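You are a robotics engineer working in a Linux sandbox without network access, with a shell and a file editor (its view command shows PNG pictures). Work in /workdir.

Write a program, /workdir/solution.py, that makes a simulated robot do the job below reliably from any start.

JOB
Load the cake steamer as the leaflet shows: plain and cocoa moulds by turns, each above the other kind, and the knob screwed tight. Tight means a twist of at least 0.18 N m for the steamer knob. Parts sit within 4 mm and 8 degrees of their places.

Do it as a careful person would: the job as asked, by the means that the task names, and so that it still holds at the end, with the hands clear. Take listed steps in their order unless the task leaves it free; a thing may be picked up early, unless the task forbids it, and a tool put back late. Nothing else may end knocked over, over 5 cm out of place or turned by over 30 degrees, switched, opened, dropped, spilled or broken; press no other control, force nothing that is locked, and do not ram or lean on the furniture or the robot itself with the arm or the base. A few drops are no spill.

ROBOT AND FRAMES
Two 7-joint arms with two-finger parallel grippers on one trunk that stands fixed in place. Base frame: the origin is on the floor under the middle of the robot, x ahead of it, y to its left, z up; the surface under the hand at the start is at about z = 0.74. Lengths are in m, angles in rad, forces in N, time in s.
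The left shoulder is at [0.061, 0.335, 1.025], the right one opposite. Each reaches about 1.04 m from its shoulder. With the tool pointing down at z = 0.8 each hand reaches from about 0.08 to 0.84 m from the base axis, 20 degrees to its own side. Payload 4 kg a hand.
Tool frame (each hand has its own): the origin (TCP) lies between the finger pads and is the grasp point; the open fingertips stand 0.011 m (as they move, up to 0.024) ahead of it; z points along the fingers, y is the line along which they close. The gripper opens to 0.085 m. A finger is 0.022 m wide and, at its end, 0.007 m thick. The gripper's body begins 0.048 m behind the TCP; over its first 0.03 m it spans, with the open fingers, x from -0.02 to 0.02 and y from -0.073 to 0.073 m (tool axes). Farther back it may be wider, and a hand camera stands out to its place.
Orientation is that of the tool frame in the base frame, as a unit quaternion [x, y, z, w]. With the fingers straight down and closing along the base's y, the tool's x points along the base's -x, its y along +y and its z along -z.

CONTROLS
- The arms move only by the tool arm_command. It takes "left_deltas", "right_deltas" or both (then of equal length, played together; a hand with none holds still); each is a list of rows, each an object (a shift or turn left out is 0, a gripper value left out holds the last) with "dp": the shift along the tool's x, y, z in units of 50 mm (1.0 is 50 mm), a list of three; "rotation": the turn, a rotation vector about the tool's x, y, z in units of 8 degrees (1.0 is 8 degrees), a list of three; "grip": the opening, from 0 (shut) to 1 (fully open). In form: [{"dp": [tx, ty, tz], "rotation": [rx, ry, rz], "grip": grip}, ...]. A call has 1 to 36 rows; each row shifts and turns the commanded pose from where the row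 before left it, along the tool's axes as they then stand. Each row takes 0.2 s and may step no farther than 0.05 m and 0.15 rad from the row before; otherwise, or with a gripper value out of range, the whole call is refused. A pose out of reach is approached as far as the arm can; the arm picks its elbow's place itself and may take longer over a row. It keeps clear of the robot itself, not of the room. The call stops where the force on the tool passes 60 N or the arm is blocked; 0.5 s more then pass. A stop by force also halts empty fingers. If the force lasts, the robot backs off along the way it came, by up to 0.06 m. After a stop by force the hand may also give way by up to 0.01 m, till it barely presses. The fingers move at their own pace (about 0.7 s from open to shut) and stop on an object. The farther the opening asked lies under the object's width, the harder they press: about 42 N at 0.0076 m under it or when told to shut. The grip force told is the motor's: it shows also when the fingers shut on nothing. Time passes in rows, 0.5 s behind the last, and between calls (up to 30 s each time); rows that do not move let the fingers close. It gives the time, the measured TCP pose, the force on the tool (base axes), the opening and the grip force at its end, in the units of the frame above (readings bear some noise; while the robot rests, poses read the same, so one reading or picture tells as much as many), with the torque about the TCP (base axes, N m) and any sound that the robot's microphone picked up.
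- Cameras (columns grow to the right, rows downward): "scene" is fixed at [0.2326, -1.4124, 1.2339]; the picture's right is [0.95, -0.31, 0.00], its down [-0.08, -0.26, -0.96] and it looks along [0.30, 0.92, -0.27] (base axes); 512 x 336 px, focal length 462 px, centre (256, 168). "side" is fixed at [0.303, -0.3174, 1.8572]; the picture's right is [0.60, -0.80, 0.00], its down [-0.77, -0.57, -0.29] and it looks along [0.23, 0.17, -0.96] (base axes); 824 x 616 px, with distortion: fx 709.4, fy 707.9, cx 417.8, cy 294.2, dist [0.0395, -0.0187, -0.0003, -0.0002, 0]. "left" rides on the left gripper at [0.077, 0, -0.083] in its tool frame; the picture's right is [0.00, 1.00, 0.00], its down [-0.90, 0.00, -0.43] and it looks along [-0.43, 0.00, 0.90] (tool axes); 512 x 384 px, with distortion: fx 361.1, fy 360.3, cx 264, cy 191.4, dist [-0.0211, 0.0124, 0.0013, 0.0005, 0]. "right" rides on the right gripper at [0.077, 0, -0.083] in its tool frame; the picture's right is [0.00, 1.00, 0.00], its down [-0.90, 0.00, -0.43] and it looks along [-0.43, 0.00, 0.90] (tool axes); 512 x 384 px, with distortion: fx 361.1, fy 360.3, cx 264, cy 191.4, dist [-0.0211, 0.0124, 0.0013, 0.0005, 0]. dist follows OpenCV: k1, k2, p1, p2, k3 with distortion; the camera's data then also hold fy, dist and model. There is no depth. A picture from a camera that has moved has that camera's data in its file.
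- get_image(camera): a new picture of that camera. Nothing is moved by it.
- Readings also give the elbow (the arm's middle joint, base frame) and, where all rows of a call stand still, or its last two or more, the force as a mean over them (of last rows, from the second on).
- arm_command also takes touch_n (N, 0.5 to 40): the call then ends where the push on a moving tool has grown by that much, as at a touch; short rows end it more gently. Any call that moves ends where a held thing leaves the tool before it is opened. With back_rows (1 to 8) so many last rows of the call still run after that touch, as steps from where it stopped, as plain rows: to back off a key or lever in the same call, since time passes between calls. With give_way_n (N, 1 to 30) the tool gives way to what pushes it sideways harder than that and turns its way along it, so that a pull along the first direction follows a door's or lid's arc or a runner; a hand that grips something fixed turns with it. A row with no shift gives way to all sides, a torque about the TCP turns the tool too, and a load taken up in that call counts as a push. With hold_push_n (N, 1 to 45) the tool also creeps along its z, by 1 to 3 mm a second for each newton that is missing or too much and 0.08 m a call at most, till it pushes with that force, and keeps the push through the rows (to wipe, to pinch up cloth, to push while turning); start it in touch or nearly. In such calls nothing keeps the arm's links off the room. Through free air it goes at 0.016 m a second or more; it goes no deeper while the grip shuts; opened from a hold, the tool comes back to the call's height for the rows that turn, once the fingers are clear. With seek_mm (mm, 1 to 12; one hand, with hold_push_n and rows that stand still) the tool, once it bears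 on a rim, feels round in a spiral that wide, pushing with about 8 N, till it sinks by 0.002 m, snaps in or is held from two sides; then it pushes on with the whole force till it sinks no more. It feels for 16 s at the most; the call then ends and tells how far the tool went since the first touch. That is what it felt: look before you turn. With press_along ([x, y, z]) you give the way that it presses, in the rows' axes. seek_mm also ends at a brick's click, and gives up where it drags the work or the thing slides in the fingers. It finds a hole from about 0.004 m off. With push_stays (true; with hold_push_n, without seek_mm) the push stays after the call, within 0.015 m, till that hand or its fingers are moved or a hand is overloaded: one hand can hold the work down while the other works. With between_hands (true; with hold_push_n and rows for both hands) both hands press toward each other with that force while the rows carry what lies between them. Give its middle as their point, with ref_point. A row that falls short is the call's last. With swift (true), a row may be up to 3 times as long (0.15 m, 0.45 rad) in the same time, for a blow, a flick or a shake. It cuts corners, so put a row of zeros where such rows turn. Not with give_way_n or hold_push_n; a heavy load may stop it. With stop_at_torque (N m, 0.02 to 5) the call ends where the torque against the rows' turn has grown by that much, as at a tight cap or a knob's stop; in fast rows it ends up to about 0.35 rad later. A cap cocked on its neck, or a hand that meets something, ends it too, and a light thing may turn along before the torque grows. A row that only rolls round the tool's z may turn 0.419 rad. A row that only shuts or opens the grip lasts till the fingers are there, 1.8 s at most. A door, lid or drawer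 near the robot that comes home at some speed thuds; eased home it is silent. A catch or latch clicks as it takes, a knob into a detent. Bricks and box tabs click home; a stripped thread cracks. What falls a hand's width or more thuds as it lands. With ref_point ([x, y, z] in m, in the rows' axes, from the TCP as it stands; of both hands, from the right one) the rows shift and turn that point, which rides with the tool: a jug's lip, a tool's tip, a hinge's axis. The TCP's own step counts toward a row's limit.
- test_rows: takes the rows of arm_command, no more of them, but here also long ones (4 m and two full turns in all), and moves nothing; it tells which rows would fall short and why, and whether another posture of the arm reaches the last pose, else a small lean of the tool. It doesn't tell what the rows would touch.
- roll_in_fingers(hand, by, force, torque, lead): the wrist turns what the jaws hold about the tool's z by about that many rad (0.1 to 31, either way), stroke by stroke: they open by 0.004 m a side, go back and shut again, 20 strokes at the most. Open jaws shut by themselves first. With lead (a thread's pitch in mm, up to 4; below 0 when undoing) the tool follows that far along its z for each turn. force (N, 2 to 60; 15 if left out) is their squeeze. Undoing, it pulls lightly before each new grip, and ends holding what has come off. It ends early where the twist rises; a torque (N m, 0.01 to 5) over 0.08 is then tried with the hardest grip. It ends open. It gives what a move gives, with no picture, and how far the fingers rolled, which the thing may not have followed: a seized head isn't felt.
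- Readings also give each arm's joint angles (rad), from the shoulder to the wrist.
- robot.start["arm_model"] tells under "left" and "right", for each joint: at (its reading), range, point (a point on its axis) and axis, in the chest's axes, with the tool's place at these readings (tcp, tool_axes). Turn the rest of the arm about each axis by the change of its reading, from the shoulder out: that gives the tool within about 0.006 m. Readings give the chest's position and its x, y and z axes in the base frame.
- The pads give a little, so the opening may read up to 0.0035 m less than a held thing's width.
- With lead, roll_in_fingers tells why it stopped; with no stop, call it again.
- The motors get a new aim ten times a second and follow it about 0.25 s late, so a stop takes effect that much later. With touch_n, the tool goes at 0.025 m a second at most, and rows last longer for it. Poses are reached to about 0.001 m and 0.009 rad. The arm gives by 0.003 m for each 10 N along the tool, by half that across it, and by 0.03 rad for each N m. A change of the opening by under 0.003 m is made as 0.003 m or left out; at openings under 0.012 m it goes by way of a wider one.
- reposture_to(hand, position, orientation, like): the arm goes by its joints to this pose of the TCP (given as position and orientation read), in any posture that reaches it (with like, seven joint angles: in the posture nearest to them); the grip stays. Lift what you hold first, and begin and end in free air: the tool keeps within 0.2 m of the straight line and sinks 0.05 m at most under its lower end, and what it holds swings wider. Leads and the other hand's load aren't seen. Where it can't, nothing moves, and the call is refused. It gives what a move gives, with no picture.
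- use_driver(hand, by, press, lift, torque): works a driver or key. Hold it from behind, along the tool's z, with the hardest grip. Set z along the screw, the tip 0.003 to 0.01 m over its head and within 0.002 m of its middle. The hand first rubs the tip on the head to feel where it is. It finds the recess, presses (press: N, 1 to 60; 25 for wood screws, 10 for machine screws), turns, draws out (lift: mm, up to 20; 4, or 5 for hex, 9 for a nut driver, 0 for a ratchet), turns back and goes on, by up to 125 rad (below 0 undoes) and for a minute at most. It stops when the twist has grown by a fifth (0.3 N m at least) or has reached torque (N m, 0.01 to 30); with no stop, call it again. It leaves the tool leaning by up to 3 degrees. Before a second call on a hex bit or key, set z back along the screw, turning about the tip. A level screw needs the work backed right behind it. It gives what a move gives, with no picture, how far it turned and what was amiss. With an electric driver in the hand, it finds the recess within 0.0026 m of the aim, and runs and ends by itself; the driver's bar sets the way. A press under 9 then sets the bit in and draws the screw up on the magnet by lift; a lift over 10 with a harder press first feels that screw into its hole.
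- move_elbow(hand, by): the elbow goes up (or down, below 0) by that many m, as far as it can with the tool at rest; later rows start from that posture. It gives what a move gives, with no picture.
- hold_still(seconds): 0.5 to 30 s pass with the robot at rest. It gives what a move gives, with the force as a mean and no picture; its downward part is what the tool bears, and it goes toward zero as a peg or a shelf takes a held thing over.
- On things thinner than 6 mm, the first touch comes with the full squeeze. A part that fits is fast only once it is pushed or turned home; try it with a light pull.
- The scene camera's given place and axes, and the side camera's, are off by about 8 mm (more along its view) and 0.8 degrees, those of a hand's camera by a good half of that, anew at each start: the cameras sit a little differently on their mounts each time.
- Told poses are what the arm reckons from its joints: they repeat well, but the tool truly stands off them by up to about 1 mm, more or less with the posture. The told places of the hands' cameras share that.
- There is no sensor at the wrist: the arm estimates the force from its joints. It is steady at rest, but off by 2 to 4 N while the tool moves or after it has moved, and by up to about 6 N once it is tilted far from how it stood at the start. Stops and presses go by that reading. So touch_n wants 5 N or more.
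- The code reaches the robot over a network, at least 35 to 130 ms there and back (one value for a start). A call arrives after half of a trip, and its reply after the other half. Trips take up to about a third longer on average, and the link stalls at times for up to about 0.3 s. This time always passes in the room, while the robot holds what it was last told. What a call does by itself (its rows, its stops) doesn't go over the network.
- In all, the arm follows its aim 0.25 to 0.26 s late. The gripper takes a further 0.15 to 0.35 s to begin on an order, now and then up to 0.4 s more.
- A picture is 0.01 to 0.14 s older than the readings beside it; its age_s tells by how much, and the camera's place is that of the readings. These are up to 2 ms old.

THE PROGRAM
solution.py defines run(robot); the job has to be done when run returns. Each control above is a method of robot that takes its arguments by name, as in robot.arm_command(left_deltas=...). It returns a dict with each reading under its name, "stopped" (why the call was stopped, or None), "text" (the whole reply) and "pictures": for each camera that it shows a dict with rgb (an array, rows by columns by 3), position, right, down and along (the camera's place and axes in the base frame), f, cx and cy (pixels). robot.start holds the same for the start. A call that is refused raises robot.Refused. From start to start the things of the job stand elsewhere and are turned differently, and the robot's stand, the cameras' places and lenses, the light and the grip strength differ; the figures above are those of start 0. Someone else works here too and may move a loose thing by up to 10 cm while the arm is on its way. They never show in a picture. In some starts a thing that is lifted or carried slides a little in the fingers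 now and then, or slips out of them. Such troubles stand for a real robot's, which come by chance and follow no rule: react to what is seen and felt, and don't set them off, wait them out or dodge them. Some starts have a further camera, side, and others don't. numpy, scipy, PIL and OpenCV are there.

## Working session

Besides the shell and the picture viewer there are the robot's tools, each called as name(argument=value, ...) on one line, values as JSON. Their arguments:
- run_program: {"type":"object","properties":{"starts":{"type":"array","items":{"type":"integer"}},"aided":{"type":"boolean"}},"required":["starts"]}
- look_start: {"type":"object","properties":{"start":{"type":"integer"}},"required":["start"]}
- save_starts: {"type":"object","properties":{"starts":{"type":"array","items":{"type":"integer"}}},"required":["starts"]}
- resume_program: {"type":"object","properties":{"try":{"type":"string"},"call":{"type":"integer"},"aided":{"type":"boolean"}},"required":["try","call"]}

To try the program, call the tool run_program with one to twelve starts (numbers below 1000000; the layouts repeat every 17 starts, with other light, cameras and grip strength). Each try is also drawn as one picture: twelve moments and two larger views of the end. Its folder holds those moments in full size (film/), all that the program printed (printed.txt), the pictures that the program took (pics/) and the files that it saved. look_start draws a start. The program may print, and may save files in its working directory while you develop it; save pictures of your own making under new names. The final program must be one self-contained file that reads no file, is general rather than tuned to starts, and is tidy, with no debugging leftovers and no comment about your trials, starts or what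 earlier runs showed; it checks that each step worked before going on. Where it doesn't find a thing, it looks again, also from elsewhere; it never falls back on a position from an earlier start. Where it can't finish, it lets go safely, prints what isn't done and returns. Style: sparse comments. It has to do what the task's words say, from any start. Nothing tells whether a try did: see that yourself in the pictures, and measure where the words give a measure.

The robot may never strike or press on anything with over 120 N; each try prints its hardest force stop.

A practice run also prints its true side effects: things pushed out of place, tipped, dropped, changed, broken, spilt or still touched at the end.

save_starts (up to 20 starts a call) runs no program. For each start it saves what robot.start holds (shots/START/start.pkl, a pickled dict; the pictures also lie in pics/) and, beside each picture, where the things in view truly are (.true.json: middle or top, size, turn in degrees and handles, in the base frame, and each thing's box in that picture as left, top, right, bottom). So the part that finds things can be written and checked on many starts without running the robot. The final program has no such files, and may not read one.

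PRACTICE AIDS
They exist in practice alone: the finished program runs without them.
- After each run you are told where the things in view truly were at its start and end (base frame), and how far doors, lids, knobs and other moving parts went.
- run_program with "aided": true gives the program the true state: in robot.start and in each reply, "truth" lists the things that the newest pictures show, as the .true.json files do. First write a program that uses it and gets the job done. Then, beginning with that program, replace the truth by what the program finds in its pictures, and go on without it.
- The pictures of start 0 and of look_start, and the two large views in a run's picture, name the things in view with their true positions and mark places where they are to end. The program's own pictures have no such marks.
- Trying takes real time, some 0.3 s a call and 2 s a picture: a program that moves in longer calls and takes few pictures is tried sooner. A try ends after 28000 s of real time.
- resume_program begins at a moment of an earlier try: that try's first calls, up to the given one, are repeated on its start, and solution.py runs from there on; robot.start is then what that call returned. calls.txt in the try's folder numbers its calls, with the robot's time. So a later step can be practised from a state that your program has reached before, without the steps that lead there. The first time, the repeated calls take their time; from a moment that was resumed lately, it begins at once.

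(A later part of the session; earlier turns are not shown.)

View /workdir/v.png

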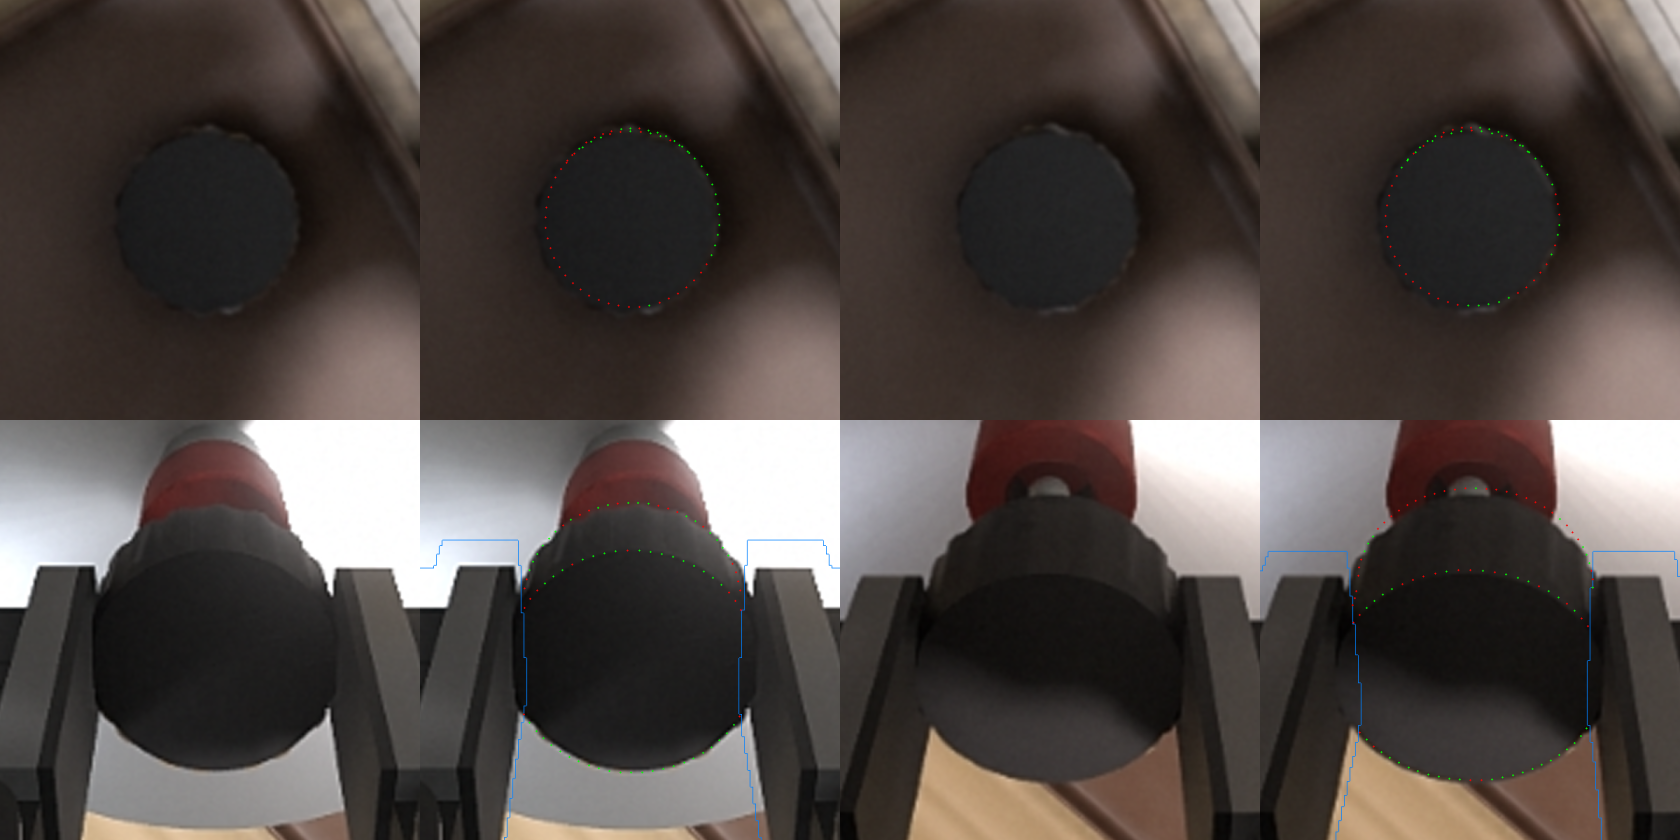

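```bash
cd /workdir && wc -l src/*.py && cat src/a_model.py src/b_arm.py
```

```text
  181 src/a_model.py
  332 src/b_arm.py
  374 src/c_vision.py
  376 src/d_job.py
 1263 total
"""Loads the cake steamer: moulds, spacer, tier, moulds, spacer, cover, sleeve, knob."""
from collections import Counter, namedtuple
from copy import copy, deepcopy
from functools import lru_cache

import cv2
import numpy as np
from scipy.signal import fftconvolve
from scipy.spatial.transform import Rotation

DEG = np.pi / 180
UP = np.array([0.0, 0.0, 1.0])
TABLE = 0.74
TRAY_FLOOR = 0.004
CLUTTER = 0.04

# Sizes in m. A solid is a cylinder with round holes (x, y, radius); a rough one shows no true edge.
Solid = namedtuple('Solid', 'radius bottom top holes rough', defaults=((), False))
# hold: the height of the fingertips over the part's foot; leans: of the hand, in degrees.
Shape = namedtuple('Shape', 'solids width hold leans')
PLATE = 0.0844
HOLES = tuple((0.0371 * x, 0.0371 * y, 0.0236) for x, y in ((1, 1), (-1, 1), (-1, -1), (1, -1)))
BORE = ((0, 0, 0.0062),)
ROD_TOP = 0.189
PLATES, MOULDS = ('stand', 'tier', 'cover'), ('plain', 'cocoa')
MOULD = Shape((Solid(0.0215, 0, 0.018, rough=True), Solid(0.027, 0.018, 0.032), Solid(0.0276, 0.032, 0.0323)),
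              0.054, 0.021, (-32, -24, -16, 0, 8, 16, 24, 32))
SHAPES = {
    'plain': MOULD,
    'cocoa': MOULD,
    'spacer': Shape((Solid(0.0089, 0, 0.034, BORE),), 0.0176, 0.016, (-34, -28, -20, 0, 20, 30, 38)),
    'tier': Shape((Solid(PLATE, 0, 0.004, HOLES), Solid(0.0104, 0.004, 0.018)), 0.0208, 0.0058, (-32, 35)),
    'cover': Shape((Solid(0.0847, 0, 0.003), Solid(0.0104, 0.010, 0.026, BORE)), 0.0208, 0.012, (-30, -20, 20, 30)),
    'sleeve': Shape((Solid(0.0122, 0, 0.020, BORE),), 0.0244, 0.009, (-30, -20, 0, 10, 20, 30, 38)),
    'knob': Shape((Solid(0.0152, 0.0005, 0.018),), 0.032, 0.009, (-30, -20, -10, 0, 10, 20, 30)),
    'stand': Shape((Solid(PLATE, 0.028, 0.032, HOLES), Solid(0.0104, 0.032, 0.046),
                    Solid(0.0057, 0.046, 0.173, rough=True), Solid(0.0025, 0.173, ROD_TOP)), 0.008, 0.15, ()),
}
# The leaflet's steps: what goes in, the height of its foot over the stand's, and into which hole.
Step = namedtuple('Step', 'kind height hole', defaults=(None,))
STEPS = ([Step(MOULDS[k % 2], 0.014, k) for k in range(4)] + [Step('spacer', 0.046), Step('tier', 0.080)]
         + [Step(MOULDS[k % 2], 0.066, (k + 1) % 4) for k in range(4)]
         + [Step('spacer', 0.098), Step('cover', 0.132), Step('sleeve', 0.158), Step('knob', 0.178)])
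TIER = 5
SQUEEZE = {'plain': 0.005, 'cocoa': 0.005, 'sleeve': 0.008}
PITCH, TURNS = 0.0008, 6
NOTCH = 8 * DEG


class Trouble(Exception):
    pass


def unit(v):
    return v / np.linalg.norm(v, axis=-1, keepdims=True)


def turn(v):
    return Rotation.from_rotvec(v).as_matrix()


def wrap(angle, period=2 * np.pi):
    return (angle + period / 2) % period - period / 2


def level(v):
    return np.hypot(v[..., 0], v[..., 1])


def circle(count):
    around = np.arange(count) * 2 * np.pi / count
    return np.c_[np.cos(around), np.sin(around), 0 * around]


class Thing:
    """A part, with p the middle of its foot and R its axes."""

    def __init__(self, kind, p, R=np.eye(3)):
        self.kind, self.shape = kind, SHAPES[kind]
        self.p, self.R = np.array(p, float), np.array(R, float)
        self.height = self.shape.solids[-1].top
        self.radius = max(s.radius for s in self.shape.solids)

    def copy(self):
        return Thing(self.kind, self.p, self.R)

    @property
    def yaw(self):
        return np.arctan2(self.R[1, 0], self.R[0, 0])

    @property
    def tilt(self):
        return np.arccos(np.clip(self.R[2, 2], -1, 1))

    def cylinders(self):
        x, y, z = self.p
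        return [(x, y, s.radius, z + s.top) for s in self.shape.solids]


# A tool pose is [x, y, z, heading, lean]. The fingers close level; they lean from straight
# down toward the heading, which counts whole turns.
def attitude(heading, lean):
    heading, lean = np.broadcast_arrays(heading, lean)
    ch, sh, cl, sl = np.cos(heading), np.sin(heading), np.cos(lean), np.sin(lean)
    rows = [-cl * ch, -sh, sl * ch, -cl * sh, ch, sl * sh, -sl, 0 * cl, -cl]
    return np.stack(rows, -1).reshape(heading.shape + (3, 3))


def axes_of(pose):
    return attitude(pose[..., 3], pose[..., 4])


def shifted(pose, by):
    return pose + np.r_[by, 0, 0]


def raised(pose, by):
    return shifted(pose, by * UP)


def fingertip(opening):
    return np.sqrt(0.05715 ** 2 - (opening / 2 - 0.005) ** 2) - 0.0325


def grip_pose(shape, foot, heading, lean):
    """The pose in which the lowest corners of the pads lie on the part's sides."""
    across = 0.0085 * np.clip(lean / (30 * DEG), -1, 1)
    point = foot + UP * (shape.hold + (0.011 - abs(across)) * abs(np.sin(lean)))
    tcp = point - attitude(heading, lean) @ [across, 0, fingertip(shape.width)]
    return np.concatenate([tcp, np.stack(np.broadcast_arrays(heading, lean), -1)], -1)


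def finger_boxes(opening):
    y, tip = opening / 2, fingertip(opening)
    boxes = [(-0.011, 0.011, y, y + 0.007, tip - 0.006, tip),
             (-0.011, 0.011, y, y + 0.014, tip - 0.040, tip - 0.006),
             (-0.0195, 0.0195, y, y + 0.033, tip - 0.056, tip - 0.040),
             (-0.0195, 0.0195, y, y / 2 + 0.053, -0.05, tip - 0.056)]
    return boxes + [(a, b, -d, -c, e, f) for a, b, c, d, e, f in boxes]


EYE, GAZE = np.array([0.077, 0, -0.083]), np.array([-0.43, 0, 0.903])
BODY_BOXES = [(-0.0195, 0.0195, -0.073, 0.073, -0.095, -0.048),
              (-0.055, -0.031, -0.018, 0.018, -0.120, -0.083),
              (0.035, 0.065, -0.006, 0.006, -0.125, -0.103),
              (0.062, 0.099, -0.015, 0.015, -0.116, -0.083),
              (0.035, 0.077, -0.047, 0.047, -0.170, -0.133)]


@lru_cache(maxsize=None)
def hand_points(opening):
    """Points on the skin of the fingers and of the body, in tool axes."""
    def skin(box):
        spans = np.reshape(box, (3, 2))
        ticks = [np.linspace(a, b, int((b - a) / 0.011) + 2) for a, b in spans]
        grid = np.stack(np.meshgrid(*ticks), -1).reshape(-1, 3)
        return grid[np.isin(grid[:, 0], spans[0]) | (grid[:, 2] == spans[2, 1])]
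    barrel = [0.038 * circle(24) + UP * z for z in (-0.10, -0.12, -0.14, -0.16, -0.19, -0.22)]
    return (np.vstack([skin(box) for box in finger_boxes(opening)]),
            np.vstack([skin(box) for box in BODY_BOXES] + barrel))


def gap_to(points, cylinders):
    """For each set of points, its least distance to posts that rise from the table."""
    gap = np.full(len(points), 0.1)
    low, high = points.min(1) - 0.05, points.max(1) + 0.05
    for x, y, r, top in cylinders:
        near = ((low[:, 0] < x + r) & (high[:, 0] > x - r) & (low[:, 1] < y + r)
                & (high[:, 1] > y - r) & (low[:, 2] < top))
        if near.any():
            q = points[near]
            out, over = np.hypot(q[..., 0] - x, q[..., 1] - y) - r, q[..., 2] - top
            if r > 0.05:
                over = 7 * over  # the height of a plate is known well
            d = np.where((out > 0) & (over > 0), np.hypot(out, over), np.maximum(out, over))
            gap[near] = np.minimum(gap[near], d.min(1))
    return gap


def placed_at(points, poses):
    return poses[:, None, :3] + points @ np.swapaxes(axes_of(poses), 1, 2)


def between(a, b, step, swing):
    """Poses from just after a up to b."""
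    d = b - a
    count = max(np.linalg.norm(d[:3]) / step, np.hypot(d[3], d[4]) / swing, 1)
    count = int(np.ceil(count - 1e-6))
    return a + d * np.arange(1, count + 1)[:, None] / count


UPPER_ARM, FOREARM = 0.4208, 0.3143
POSTURE = [-0.3, 0.16, 0, 1.7, 0, 1.28, 1.7]


class Arm:
    def __init__(self, robot, name):
        self.robot, self.name = robot, name
        self.side = 1 if name == 'left' else -1
        self.shoulder = np.array(robot.start['chest position']) + [0.061, 0.335 * self.side, 0]
        self.home = np.array([0.40, 0.44 * self.side, 1.04, 100 * DEG * self.side, 0])
        self.mount, self.calibrated = np.zeros(6), False
        self.held = None
        self.read(robot.start)
        self.aim = (self.p, self.R)

    def read(self, reply):
        def value(key):
            return reply[f'{self.name}_{key}']
        self.reply = reply
        self.p = np.array(value('position'))
        self.R = Rotation.from_quat(value('orientation')).as_matrix()
        self.opening, self.squeeze = value('grip_width'), value('gripper_force')
        self.force, self.torque = np.array(value('contact_force')), np.array(value('torque'))
        self.joints = np.array(value('joint angles'))
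        rough = self.bearing(self.p - 0.31 * self.R[:, 2]) + self.side * (np.pi - self.joints[6])
        heading = rough + wrap(np.arctan2(-self.R[0, 1], self.R[1, 1]) - rough)
        self.pose = np.r_[self.p, heading, np.arctan2(-self.R[2, 0], -self.R[2, 2])]

    def bearing(self, point):
        d = point - self.shoulder
        return np.arctan2(d[..., 1], d[..., 0])

    def margins(self, poses):
        """The reach (m), the wrist's roll and the wrist's bend (rad) that the poses leave to spare."""
        tool = axes_of(poses)[..., 2]
        wrist = poses[..., :3] - 0.3095 * tool
        d, bearing = wrist - self.shoulder, self.bearing(wrist)
        span = np.linalg.norm(d, axis=-1)
        reach = np.minimum(np.minimum(0.734 - span, span - 0.27), level(d) - 0.15)
        roll = self.side * (poses[..., 3] - bearing)
        corner = np.arccos(np.clip((span ** 2 + FOREARM ** 2 - UPPER_ARM ** 2) / (2 * span * FOREARM), -1, 1))
        pitch = np.arctan2(d[..., 2], level(d)) - corner
        outward = tool[..., 0] * np.cos(bearing) + tool[..., 1] * np.sin(bearing)
        # A wrist that comes near straight may flip over.
        least = np.arcsin(np.sin(pitch) * outward - np.cos(pitch) * tool[..., 2])
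        most = np.arccos(np.cos(pitch) * outward + np.sin(pitch) * tool[..., 2])
        return reach, np.minimum(roll - 6 * DEG, 350 * DEG - roll), np.minimum(least - 0.28, 1.95 - most)

    def play(self, poses, pressing=False, **options):
        """Goes through the poses, one a row. Returns why it stopped, if it did."""
        for first in range(0, len(poses), 36):
            rows = []
            p, R = self.aim
            for pose in poses[first:first + 36]:
                axes = axes_of(pose)
                rows.append({'dp': (R.T @ (pose[:3] - p) / 0.05).tolist(),
                             'rotation': (Rotation.from_matrix(R.T @ axes).as_rotvec() / (8 * DEG)).tolist()})
                p, R = pose[:3], axes
            self.read(self.robot.arm_command(**{self.name + '_deltas': rows}, **options))
            slack = Rotation.from_matrix(R.T @ self.R).as_rotvec()
            astray = not pressing and (np.linalg.norm(self.p - p) > 0.004 or np.linalg.norm(slack) > 0.03)
            stopped = self.reply['stopped'] or ('fell short' if astray else None)
            # The arm yields under a load, so only in free air does its pose tell where it was sent.
            share = 1 if stopped else 0 if pressing else 0.3
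            self.aim = (p + share * (self.p - p), R @ turn(share * slack))
            if self.held and not self.holds(self.held.shape):
                kind, self.held = self.held.kind, None
                raise Trouble(f'the {kind} slipped out of the fingers')
            if stopped:
                return stopped
        return None

    def move(self, *goals, speed=0.18, **options):
        poses, here = [], self.pose
        for goal in goals:
            if poses:
                poses.append(here)
            poses.extend(between(here, goal, 0.2 * speed, 0.12))
            here = goal
        stopped = self.play(poses, **options)
        if stopped == 'fell short' and np.linalg.norm(self.p - here[:3]) < 0.015 and np.linalg.norm(self.force) < 5:
            stopped = self.play(between(self.pose, here, 0.01, 0.12), **options)
        return stopped

    def feel(self, goal, speed=0.02, force=9):
        """Goes to the goal until something is met. Returns the distance that is left."""
        left = np.inf
        for _ in range(5):
            stopped = self.move(goal, speed=speed, pressing=True, touch_n=force)
            before, left = left, np.linalg.norm(goal[:3] - self.p)
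            # Joint friction can pass for a touch, so a touch only counts when it repeats.
            if not stopped or left < 0.0015 or before - left < 0.002:
                break
            speed = min(speed, 0.012)
        return left

    def reposture(self):
        orientation = Rotation.from_matrix(axes_of(self.home)).as_quat()
        self.read(self.robot.reposture_to(hand=self.name, position=self.home[:3].tolist(),
                                          orientation=orientation.tolist(), like=POSTURE))
        self.aim = (self.p, self.R)

    def look(self):
        return View(self.robot.get_image(camera=self.name)['pictures'][self.name], self)

    def grip(self, opening):
        rows = [{'grip': float(np.clip(opening / 0.085, 0, 1))}]
        self.read(self.robot.arm_command(**{self.name + '_deltas': rows}))

    def take(self, thing):
        self.held = Thing(thing.kind, self.R.T @ (thing.p - self.p), self.R.T @ thing.R)

    def pose_for(self, seat, heading):
        """The pose, near that heading, that has the held part upright in the seat."""
        axis = self.held.R[:, 2]
        lean = np.arctan2(-axis[0], -axis[2])
        if seat.kind == 'tier':
            x, y, _ = attitude(heading, lean) @ self.held.R[:, 0]
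            heading += wrap(seat.yaw - np.arctan2(y, x), np.pi / 2)
        return np.r_[seat.p - attitude(heading, lean) @ self.held.p, heading, lean]

    def load(self):
        return Thing(self.held.kind, self.p + self.R @ self.held.p, self.R @ self.held.R)

    def holds(self, shape):
        return self.squeeze > 3 and -0.007 < self.opening - shape.width < 0.004

    def lifted(self, by):
        """The pose that much straight above the present one, or as far up as the arm can go."""
        poses = between(self.pose, raised(self.pose, by), 0.005, 1)
        least = np.minimum(self.margins(self.pose), 0.002)
        fine = np.cumprod((np.transpose(self.margins(poses)) >= least).all(1)).sum()
        return poses[fine - 1] if fine else self.pose

    def skin(self):
        points = np.vstack(hand_points(round(self.opening, 3)))
        if self.held:
            body = np.vstack([circle(30) * r + UP * s.bottom for s in self.held.shape.solids
                              for r in np.arange(s.radius, 0, -0.015)])
            points = np.vstack([points, self.held.p + body @ self.held.R.T])
        return points


Plan = namedtuple('Plan', 'cost arm thing seat pick place')


def strain(margin, least, enough):
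    """0 with enough margin, 1 with the least, and out of the question below that."""
    return np.where(margin < least, np.inf, np.clip((enough - margin) / (enough - least), 0, 1) ** 2)


class Room:
    """What stands on the table, and the ways of the hands among it."""

    def __init__(self):
        self.stand = None
        self.stack = []
        self.loose = []
        self.vacant = []
        self.turned = 0
        self.extent, self.back, self.sides = [], 0.8, (-np.inf, np.inf)

    def things(self):
        return ([self.stand] if self.stand else []) + self.stack + self.loose

    def seat(self, index):
        kind, height, hole = STEPS[index]
        if kind == 'knob':
            height += PITCH * max(TURNS - self.turned / (2 * np.pi), 0)
        if hole is None:
            return Thing(kind, self.stand.p + UP * height, self.stand.R)
        plate, base = (self.stand, 0) if index < TIER else (self.stack[TIER], STEPS[TIER].height)
        return Thing(kind, plate.p + plate.R @ np.r_[HOLES[hole][:2], height - base], plate.R)

    def top_plate(self):
        return [t for t in [self.stand] + self.stack if t.kind in PLATES][-1]

    def rise(self, thing):
        """How far to lift a part from its place until it is clear of the rod and of all other parts."""
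        if level(thing.p - self.stand.p) < 0.02:
            return self.stand.p[2] + ROD_TOP + 0.008 - thing.p[2]
        return max(TABLE + CLUTTER + 0.018 - thing.p[2], 0.046)

    def settle(self):
        """Puts the model's parts back into the middle of their play."""
        self.stand.p[2] = TABLE
        for index, thing in enumerate(self.stack):
            seat = self.seat(index)
            thing.p = seat.p
            if index != TIER:
                thing.R = seat.R

    def fence(self):
        """The leaflet leans behind the parts, and other things may stand beside them."""
        self.extent += [t.p + t.radius * np.array(way) for t in self.things() for way in ((1, 1, 0), (1, -1, 0))]
        x, y, _ = np.transpose(self.extent)
        self.back, self.sides = x.max(), (y.min() - 0.04, y.max() + 0.04)

    def clearance(self, points, but=None):
        gap = gap_to(points, [c for t in self.things() if t is not but for c in t.cylinders()])
        x, y, z = points[..., 0], points[..., 1], points[..., 2] - TABLE
        leaflet = 0.85 * (self.back + 0.02 + 0.55 * z - x)
        beside = np.maximum(z - 0.06, np.minimum(y - self.sides[0], self.sides[1] - y))
        return np.minimum(gap, np.minimum(leaflet, beside).min(1))

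    def strain_of(self, arm, poses, opening, rise, but=None):
        """How awkward each pose is to come down to from rise above it."""
        reach, roll, bend = np.minimum(arm.margins(poses), arm.margins(raised(poses, rise)))
        cost = strain(reach, 0.002, 0.04) + strain(roll, 0, 25 * DEG) + strain(bend, 0, 0.25)
        wrist = poses[:, :3] - 0.3095 * axes_of(poses)[..., 2]
        cost += strain(arm.side * wrist[:, 1], -0.3, -0.1)
        fine = np.isfinite(cost)
        if fine.any():
            fingers, body = (self.clearance(placed_at(q, poses[fine]), but) for q in hand_points(opening))
            cost[fine] += 3 * strain(fingers, 0.0012, 0.012) + 3 * strain(body, 0.003, 0.018)
        return cost

    def plans(self, arm, thing, seat):
        """The best way for each lean in which the arm can take the thing to its seat."""
        shape, found = thing.shape, []
        headings = arm.side * np.arange(-70, 380, 10) * DEG
        ends = headings + (wrap(seat.yaw - thing.yaw, np.pi / 2) if thing.kind == 'tier' else 0)
        change = ends[None] - headings[:, None]
        for lean in np.array(shape.leans) * DEG:
            picks, places = grip_pose(shape, thing.p, headings, lean), grip_pose(shape, seat.p, ends, lean)
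            first = self.strain_of(arm, picks, round(shape.width + 0.012, 3), self.rise(thing), thing)
            second = self.strain_of(arm, places, round(shape.width + 0.006, 3), self.rise(seat))
            if thing.kind == 'knob':
                second += self.strain_of(arm, grip_pose(shape, seat.p, ends - 80 * DEG, lean), 0.04, 0)
            cost = (first[:, None] + second[None] + 0.15 * abs(change) + 0.2 * abs(lean) + 0.3 * (lean > 0)
                    + 0.03 * abs(headings - arm.pose[3])[:, None])
            if thing.kind == 'tier':
                cost[abs(wrap(change - seat.yaw + thing.yaw, np.pi / 2)) > 0.01] = np.inf
            i, j = np.unravel_index(np.argmin(cost), cost.shape)
            if np.isfinite(cost[i, j]):
                found.append(Plan(cost[i, j], arm, thing, seat, picks[i], places[j]))
        return found

    def passable(self, plan):
        """Whether the hand has a way from the part to its seat."""
        arm = copy(plan.arm)
        arm.p, arm.R = plan.pick[:3], axes_of(plan.pick)
        arm.take(plan.thing)
        arm.pose, arm.opening = raised(plan.pick, self.rise(plan.thing)), plan.thing.shape.width
        return self.route(arm, raised(plan.place, self.rise(plan.seat))) is not None

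    def best_plan(self, arms, things, seats):
        plans = [p for arm in arms for thing in things for seat in seats for p in self.plans(arm, thing, seat)]
        return next(filter(self.passable, sorted(plans, key=lambda plan: plan.cost)), None)

    def when_needed(self, thing):
        """The room as it will be at the last step that may call for this part."""
        room = copy(self)
        room.stack, room.loose = list(self.stack), [thing]
        while any(step.kind == thing.kind for step in STEPS[len(room.stack) + 1:]):
            room.stack.append(room.seat(len(room.stack)))
        return room

    def stroke(self, arms):
        """The arm, the headings and the lean for the longest easy clockwise stroke at the knob."""
        knob, runs = self.stack[-1], []
        for arm in arms:
            headings = np.sort(arm.side * np.arange(-70 * DEG, 380 * DEG, NOTCH))[::-1]
            for lean in np.array(knob.shape.leans) * DEG:
                fine = self.strain_of(arm, grip_pose(knob.shape, knob.p, headings, lean), 0.044, 0, knob) < 0.9
                for first, last in np.flatnonzero(np.diff(np.r_[0, fine, 0])).reshape(-1, 2):
                    runs.append((arm, headings[first:last][:37], lean))
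        runs = [run for run in runs if len(run[1]) > 4]
        return max(runs, key=lambda run: len(run[1]) / (1 + 3 * abs(run[2])), default=None)

    def vantage(self, arm, target, distance, lean, roll):
        """A pose from which the hand's camera looks at the target, with about that roll of the wrist."""
        rolls = np.arange(-30, 390, 10) * DEG
        headings = arm.bearing(target) + arm.side * rolls
        tcp = target - attitude(headings, lean) @ (EYE + distance * GAZE)
        poses = np.c_[tcp, headings, np.full(len(rolls), lean)]
        cost = self.strain_of(arm, poses, 0.085, 0) + abs(rolls - roll)
        cost += strain(self.clearance(placed_at(hand_points(0.085)[0], poses)), 0.015, 0.04)
        return poses[np.argmin(cost)] if np.isfinite(cost.min()) else None

    def route(self, arm, goal):
        """Waypoints from where the arm is to the goal, well clear of everything."""
        here, skin = arm.pose, arm.skin()
        routes = [[goal]]
        aside = np.r_[0.52, 0.24 * arm.side]

        def outside(pose):
            away = pose[:2] - self.stand.p[:2] if self.stand else np.zeros(2)
            if not 0.03 < np.linalg.norm(away) < 0.12:
                return pose
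            return shifted(pose, np.r_[0.05 * unit(unit(away) + unit(aside - pose[:2])), 0])

        for z in (max(here[2], goal[2]), TABLE + 0.17, TABLE + 0.25):
            a, b = (np.r_[q[:2], max(q[2], z), q[3:]] for q in (here, goal))
            c, d = outside(here), outside(goal)
            z = max(a[2], b[2])
            middle = [np.r_[aside, z, here[3:]], np.r_[aside, z, goal[3:]]]
            routes += [[a, goal], [b, goal], [a, b, goal], [c, d, goal], [c, np.r_[d[:3], here[3:]], d, goal],
                       middle + [goal], [a] + middle + [b, goal], [c] + middle + [d, goal]]
            if not arm.held or arm.held.kind not in MOULDS:
                upright = [q * [1, 1, 1, 1, 0] for q in middle]
                routes += [upright + [goal], [c] + upright + [goal], [a] + upright + [b, goal]]
        best, least = None, np.inf
        for route in routes:
            stops = [here] + route
            length = sum(np.linalg.norm((b - a) * [1, 1, 1, 0.1, 0.1]) + 0.02 for a, b in zip(stops, stops[1:]))
            if length >= least:
                continue
            poses = np.vstack([here] + [between(a, b, 0.015, 0.15) for a, b in zip(stops, stops[1:])])
            points = placed_at(skin, poses)
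            gap = np.minimum(self.clearance(points), points[..., 2].min(1) - TABLE - CLUTTER + 0.008)
            reach, roll, bend = arm.margins(poses)
            cost = length
            # Near its two ends a route needs no more room than those ends have.
            away = np.minimum(*(np.linalg.norm((poses - q) * [1, 1, 1, 0.1, 0.1], axis=1) for q in (here, goal)))
            for margin, enough in ((gap, 0.025), (reach, 0.015), (0.1 * roll, 0.01), (0.1 * bend, 0.01)):
                wanted = np.minimum(enough, min(margin[0], margin[-1]) + 0.2 * away)
                cost += 100 * max(0, (wanted - margin).max() - 0.001)
                cost += np.inf if margin.min() < min(0, margin[0] - 0.001) else 0
            if cost < least:
                best, least = route, cost
        return best
```

```bash
cd /workdir && cat src/d_job.py
```

```text
# Where to look for loose parts: ahead of the robot, aside from the stand, and the camera's lean and roll.
SIGHTS = [[(0.72, d, -25, 110) for d in (0.07, 0.2, 0.33, 0.45)] + [(0.5, d, -25, 110) for d in (0.45, 0.33, 0.2, 0.07)],
          [(0.33, d, -25, 110) for d in (0.05, 0.25, 0.45)] + [(x, 0.55, -25, 110) for x in (0.5, 0.7)]
          + [(0.82, d, -25, 180) for d in (0.35, 0.2, 0.05)],
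          [(x, d, -10, 180) for x in (0.45, 0.62, 0.78) for d in (0.13, 0.27, 0.4)]]


class Job:
    def __init__(self, robot):
        self.robot = robot
        self.arms = [Arm(robot, 'left'), Arm(robot, 'right')]
        self.room = Room()
        self.plan = None
        self.tight = False

    def other(self, arm):
        return self.arms[arm is self.arms[0]]

    def check(self, arm, stopped):
        if stopped:
            raise Trouble(f'the {arm.name} hand stopped on its way: {stopped}')

    def go(self, arm, goal):
        route = self.room.route(arm, goal)
        if route is None:
            raise Trouble(f'the {arm.name} hand has no clear way')
        self.check(arm, arm.move(*route))

    def park(self, arm):
        if np.linalg.norm((arm.pose - arm.home) * [1, 1, 1, 0.01, 0.01]) > 0.01:
            self.go(arm, arm.home)
        if abs(arm.joints[0] + arm.joints[2] - POSTURE[0]) > 1.5 or abs(arm.joints[4]) > 0.6:
            arm.reposture()

    def look_at(self, arm, target, distance, lean, roll):
        """A view of the target, or None if the hand can't get one."""
        self.park(self.other(arm))
        pose = self.room.vantage(arm, np.array(target), distance, lean * DEG, roll * DEG)
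        if pose is None or self.room.route(arm, pose) is None:
            return None
        if arm.opening < 0.08:
            arm.grip(0.085)
        self.go(arm, pose)
        return arm.look()

    def look_across(self, arm):
        """A view of the steamer from the arm's own side, which leaves the other arm room to work."""
        heading, lean = 285 * DEG * arm.side, 30 * DEG
        tcp = self.room.stand.p + 0.07 * UP - attitude(heading, lean) @ (EYE + 0.42 * GAZE)
        if np.linalg.norm(arm.p - tcp) > 0.02:
            self.go(arm, np.r_[tcp, heading, lean])
        return arm.look()

    def find_stand(self, arm):
        for x, y in ((0.6, -0.05), (0.6, 0.12), (0.6, -0.22), (0.45, 0), (0.7, 0)):
            view = self.look_at(arm, (x, y, TABLE + 0.03), 0.40, -15, 90)
            stand = view and find_stand(view)
            if stand:
                return stand
        raise Trouble('the stand was not found')

    def calibrate(self, arm):
        """Finds the stand, and with it where the hand's camera truly sits."""
        if self.room.stand is None:
            self.room.stand = self.find_stand(arm)
        target = np.r_[self.room.stand.p[:2], TABLE + 0.032]
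        views = [self.look_at(arm, target, *way) for way in
                 ((0.31, 10, 25), (0.31, 10, 90), (0.33, -25, 110), (0.33, -25, 180), (0.33, -25, 250))]
        seen = [(view, stand) for view in views if view for stand in [find_stand(view)] if stand]
        result = len(seen) >= 4 and calibrate(*map(list, zip(*seen)))
        if not result:
            self.room.stand = None
            raise Trouble(f'the {arm.name} camera could not be calibrated')
        self.room.stand, arm.mount = result
        arm.calibrated = True

    def find_steamer(self):
        """Looks from high up for the steamer, which may have been moved."""
        room = self.room
        for arm in sorted(self.arms, key=lambda arm: level(arm.shoulder - room.stand.p)):
            for roll in (90, 180):
                plate = room.top_plate()
                view = self.look_at(arm, plate.p, 0.38, -20, roll)
                for seen in spot(view, plate.kind, [plate.p[2]]) if view else ():
                    trial = deepcopy(room)
                    trial.stand.p += seen.p - plate.p
                    if not room.stack:
                        trial.stand.R = seen.R
                    if level(seen.p - plate.p) < 0.15 and fit_stack([view], trial)[0] > 0.6:
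                        room.stand, room.stack = trial.stand, trial.stack
                        return
        raise Trouble('the steamer was not found again')

    def locate(self, view, room, scene=()):
        """Checks that the steamer is still in its place, and fits the model to it."""
        before = room.stand.p.copy()
        if fit_stack([view], room, scene)[0] < 0.4 or level(room.stand.p - before) > 0.007:
            room.stand.p = before
            room.settle()
            raise Trouble('the steamer is not where it was')

    def from_above(self, arm):
        top = np.r_[self.room.stand.p[:2], TABLE + ROD_TOP]
        return self.look_at(arm, top, 0.17, -25, arm.side * (arm.pose[3] - arm.bearing(top)) / DEG)

    def shows_seated(self, arm):
        """Whether the last part of the stack is seen in its seat, from above or from either side."""
        room = self.room
        for hand, look in ((arm, self.from_above), (self.other(arm), self.look_across), (arm, self.look_across)):
            view = look(hand)
            if view:
                self.locate(view, room)
                share, count = support([view], room.stack[-1], room.things())
                if share > 0.62 and count > 12:
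                    return True
        return False

    def enter(self, arm):
        """Counts the next step as done if its part is seen in its seat."""
        stack = self.room.stack
        stack.append(self.room.seat(len(stack)))
        seated = False
        try:
            seated = self.shows_seated(arm)
        finally:
            if not seated:
                stack.pop()
        return seated

    def missing(self):
        needed = Counter(step.kind for step in STEPS[len(self.room.stack):])
        return needed - Counter(thing.kind for thing in self.room.loose)

    def survey(self):
        room, views = self.room, []
        for sights in SIGHTS:
            for arm in self.arms:
                views += [self.look_at(arm, (x, room.stand.p[1] + arm.side * d, TABLE + 0.01), 0.31, lean, roll)
                          for x, d, lean, roll in sights]
            room.loose = recognise([view for view in views if view], [room.stand] + room.stack)
            if not self.missing():
                break
        room.fence()

    def free_hands(self):
        """Puts back what is held, and takes the hands straight up out of the work."""
        for arm in self.arms:
            if arm.squeeze > 3 and not arm.held:
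                arm.grip(arm.opening + 0.012)
            if arm.held:
                load = arm.load()
                arm.move(arm.lifted(max(self.room.rise(load), 0) if load.p[2] < TABLE + ROD_TOP else 0), speed=0.05)
                self.set_down(arm, self.plan.thing, self.plan.pick[3])
            if arm.p[2] < TABLE + 0.22:
                arm.move(arm.lifted(TABLE + 0.22 - arm.p[2]), speed=0.08)

    def take_stock(self):
        """Finds out afresh where everything is."""
        room = self.room
        self.free_hands()
        if all(arm.calibrated for arm in self.arms):
            self.find_steamer()
        for arm in self.arms:
            if not arm.calibrated:
                self.calibrate(arm)
        if self.plan and len(room.stack) < len(STEPS):
            self.enter(self.plan.arm)
        self.plan = None
        if len(room.stack) < len(STEPS):
            self.survey()

    def pick(self, plan):
        arm, thing, room = plan.arm, plan.thing, self.room
        shape = thing.shape
        self.park(self.other(arm))
        arm.grip(shape.width + 0.03)
        self.go(arm, raised(plan.pick, room.rise(thing)))
        seen = refind(arm.look(), thing, room.things())
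        if seen is None:
            raise Trouble(f'the {thing.kind} is no longer where it was')
        thing.p, thing.R = seen.p, seen.R
        pose = grip_pose(shape, thing.p, *plan.pick[3:])
        arm.grip(shape.width + 0.012)
        self.check(arm, arm.move(raised(pose, 0.04), speed=0.08))
        if arm.feel(pose, speed=0.025) > 0.003:
            raise Trouble(f'the fingers met something at the {thing.kind}')
        arm.grip(shape.width - SQUEEZE.get(thing.kind, 0.012))
        if not arm.holds(shape):
            raise Trouble(f'the {thing.kind} is not in the fingers')
        arm.take(thing)
        arm.held.p[1] = 0
        self.plan = plan
        room.loose.remove(thing)
        self.check(arm, arm.move(raised(pose, room.rise(thing)), speed=0.08))

    def release(self, arm, seat):
        width, arm.held = arm.held.shape.width, None
        arm.grip(width + 0.006)
        self.check(arm, arm.move(arm.lifted(self.room.rise(seat)), speed=0.1))

    def set_down(self, arm, spot, heading):
        self.go(arm, raised(arm.pose_for(spot, heading), self.room.rise(spot)))
        fit_load(arm.look(), arm, self.room.things())
        pose = arm.pose_for(spot, heading)
        arm.move(raised(pose, self.room.rise(spot)), speed=0.05)
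        if arm.feel(raised(pose, -0.003), speed=0.025) > 0.012:
            raise Trouble(f'something is in the way of setting the {spot.kind} down')
        self.room.loose.append(spot)
        self.plan = None
        self.release(arm, spot)

    def make_way(self):
        """Moves aside any part that the growing steamer would come to shut in."""
        room = self.room
        for thing in [t for t in room.loose if t.kind not in PLATES and level(t.p - room.stand.p) < 0.2]:
            later = room.when_needed(thing)
            plan = later.best_plan(self.arms, [thing], [later.seat(len(later.stack))])
            if plan and plan.cost < 3:
                continue
            spots = [Thing(thing.kind, p) for p in room.vacant if level(p - room.stand.p) > 0.2
                     and all(level(p - t.p) > t.radius + 0.03 for t in room.things())]
            plan = room.best_plan(self.arms, [thing], spots)
            if plan:
                self.pick(plan)
                self.set_down(plan.arm, plan.seat, plan.place[3])

    def check_steamer(self, arm):
        """Looks at the steamer while the hand holds a part over it."""
        if arm.held.kind in MOULDS:
            self.locate(arm.look(), self.room, [arm.load()])
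        else:
            self.locate(self.look_across(self.other(arm)), deepcopy(self.room), [arm.load()])

    def start_thread(self, arm):
        """Presses and turns the knob; a light pull then tells whether the thread has taken."""
        for _ in range(2):
            arm.feel(raised(arm.pose, -0.005), speed=0.012)
            pressed = Thing('knob', arm.load().p - 0.004 * UP)
            arm.play([arm.pose_for(pressed, arm.pose[3] - k * NOTCH) for k in range(1, 6)], pressing=True)
        rest = arm.pose
        arm.play([raised(rest, 0.0035)] * 2, pressing=True)
        taken = arm.p[2] - rest[2] < 0.0018
        arm.play([rest], pressing=True)
        self.room.turned = 10 * NOTCH * taken
        return taken

    def place(self, plan):
        arm, room = plan.arm, self.room
        index, rise = len(room.stack), room.rise(plan.seat)
        self.go(arm, raised(arm.pose_for(plan.seat, plan.place[3]), rise))
        for offset in np.vstack([np.zeros(3), 0.0015 * circle(3)]):
            if fit_load(arm.look(), arm, room.things()) < 0.35:
                raise Trouble(f'the {arm.held.kind} sits badly in the fingers')
            self.check_steamer(arm)
            seat = room.seat(index)
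            pose = shifted(arm.pose_for(seat, plan.place[3]), offset)
            self.check(arm, arm.move(raised(pose, rise), speed=0.05))
            entered = seat.kind in MOULDS or arm.feel(raised(pose, max(rise - 0.035, 0)), speed=0.012) < 0.008
            if entered and (self.start_thread(arm) if seat.kind == 'knob'
                            else arm.feel(raised(pose, 0.0005), speed=0.025) < 0.003):
                self.check_steamer(arm)
                self.release(arm, seat)
                return
            self.check(arm, arm.move(arm.lifted(pose[2] + rise - arm.p[2]), speed=0.05))
        raise Trouble(f'the {seat.kind} does not go into its place')

    def fill(self):
        room = self.room
        seat = room.seat(len(room.stack))
        needed = sum(step.kind == seat.kind for step in STEPS[len(room.stack):])
        plan = room.best_plan(self.arms, [t for t in room.loose if t.kind == seat.kind][:needed], [seat])
        if plan is None:
            raise Trouble(f'no {seat.kind} was found within reach')
        arm = plan.arm
        # Each arm stands a little off its told pose, so the one that works does the measuring.
        if seat.kind not in MOULDS and plan.place[4] < 0.4:
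            self.park(self.other(arm))
            arm.grip(0.06)
            self.go(arm, raised(plan.place, room.rise(seat) + 0.01))
            self.locate(arm.look(), room)
        elif seat.kind not in MOULDS or not room.stack:
            self.locate(self.from_above(arm) or self.look_across(arm), room)
        self.pick(plan)
        self.place(plan)
        if not self.enter(arm):
            raise Trouble(f'the {seat.kind} is not seen in its place')
        self.plan = None
        if seat.kind in MOULDS:
            room.vacant.append(plan.thing.p)

    def regrip(self, arm, poses):
        """Takes the knob afresh at the start of a stroke."""
        shape = SHAPES['knob']
        arm.grip(shape.width + 0.012)
        self.check(arm, arm.play([pose for pose in poses[::-1] if pose[3] > arm.pose[3] - NOTCH / 2]))
        arm.grip(0)
        if not arm.holds(shape):
            raise Trouble('the knob is not in the fingers')

    def screw(self):
        """Runs the knob down, then turns it on by notches until it takes the pressed-down stand along."""
        room, shape = self.room, SHAPES['knob']
        stroke = room.stroke(self.arms)
        if stroke is None:
            raise Trouble('no hand has room to turn the knob')
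        arm, headings, lean = stroke
        self.locate(self.from_above(arm) or self.look_across(arm), room)
        axis = room.stand.p[:2].copy()
        start = grip_pose(shape, room.stack[-1].p, headings[0], lean)
        arm.grip(shape.width + 0.012)
        self.go(arm, raised(start, 0.03))
        if arm.feel(start, speed=0.025) > 0.003:
            raise Trouble('the fingers met something at the knob')
        ahead, yaws, twists = [], [], []
        while not self.tight:
            if room.turned > (2 * TURNS + 1) * 2 * np.pi:
                raise Trouble('the knob does not get tight')
            if not len(ahead):
                poses = grip_pose(shape, np.r_[axis, room.stack[-1].p[2]], headings, lean)
                self.regrip(arm, poses)
                ahead = poses[1:] - np.outer(headings[0] - headings[1:], [0, 0, PITCH / (2 * np.pi), 0, 0])
            count = max(int(((TURNS - 0.3) * 2 * np.pi - room.turned) / NOTCH), 1)
            step, ahead = ahead[:count], ahead[count:]
            self.check(arm, arm.play(raised(step, -0.004 if count == 1 else -0.0015), pressing=True))
            room.turned += len(step) * NOTCH
            follow_turn(self.look_across(self.other(arm)), room)
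            yaws.append(room.stand.yaw)
            if count == 1:
                twists.append(arm.torque[2])
                dragged = wrap(yaws[-3:][0] - yaws[-1]) > 4 * DEG
                self.tight = dragged or np.mean(twists[-4:]) - np.median(twists) > 0.27
        arm.grip(shape.width + 0.012)
        self.check(arm, arm.move(arm.lifted(0.03), speed=0.1))
        room.turned = max(room.turned, TURNS * 2 * np.pi)
        self.tight = self.shows_seated(arm)
        if not self.tight:
            raise Trouble('the knob binds before it is down')

    def work(self):
        for arm in self.arms:
            arm.reposture()
        troubles, sure = 0, False
        while not self.tight:
            try:
                if not sure:
                    self.take_stock()
                    sure = True
                if len(self.room.stack) < len(STEPS):
                    self.make_way()
                    self.fill()
                else:
                    self.screw()
                troubles = 0
            except (Trouble, self.robot.Refused):
                troubles, sure = troubles + 1, False
                if troubles == 5:
                    raise

    def leave(self):
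        self.free_hands()
        for arm in self.arms:
            self.park(arm)


def run(robot):
    job = Job(robot)
    for task in (job.work, job.leave):
        try:
            task()
        except (Trouble, robot.Refused) as trouble:
            print(f'Stopped: {trouble}.')
    if not job.tight:
        steps = [step.kind for step in STEPS[len(job.room.stack):]]
        print('Not done: ' + ', '.join([f'putting in the {kind}' for kind in steps] + ['screwing the knob tight']))
```

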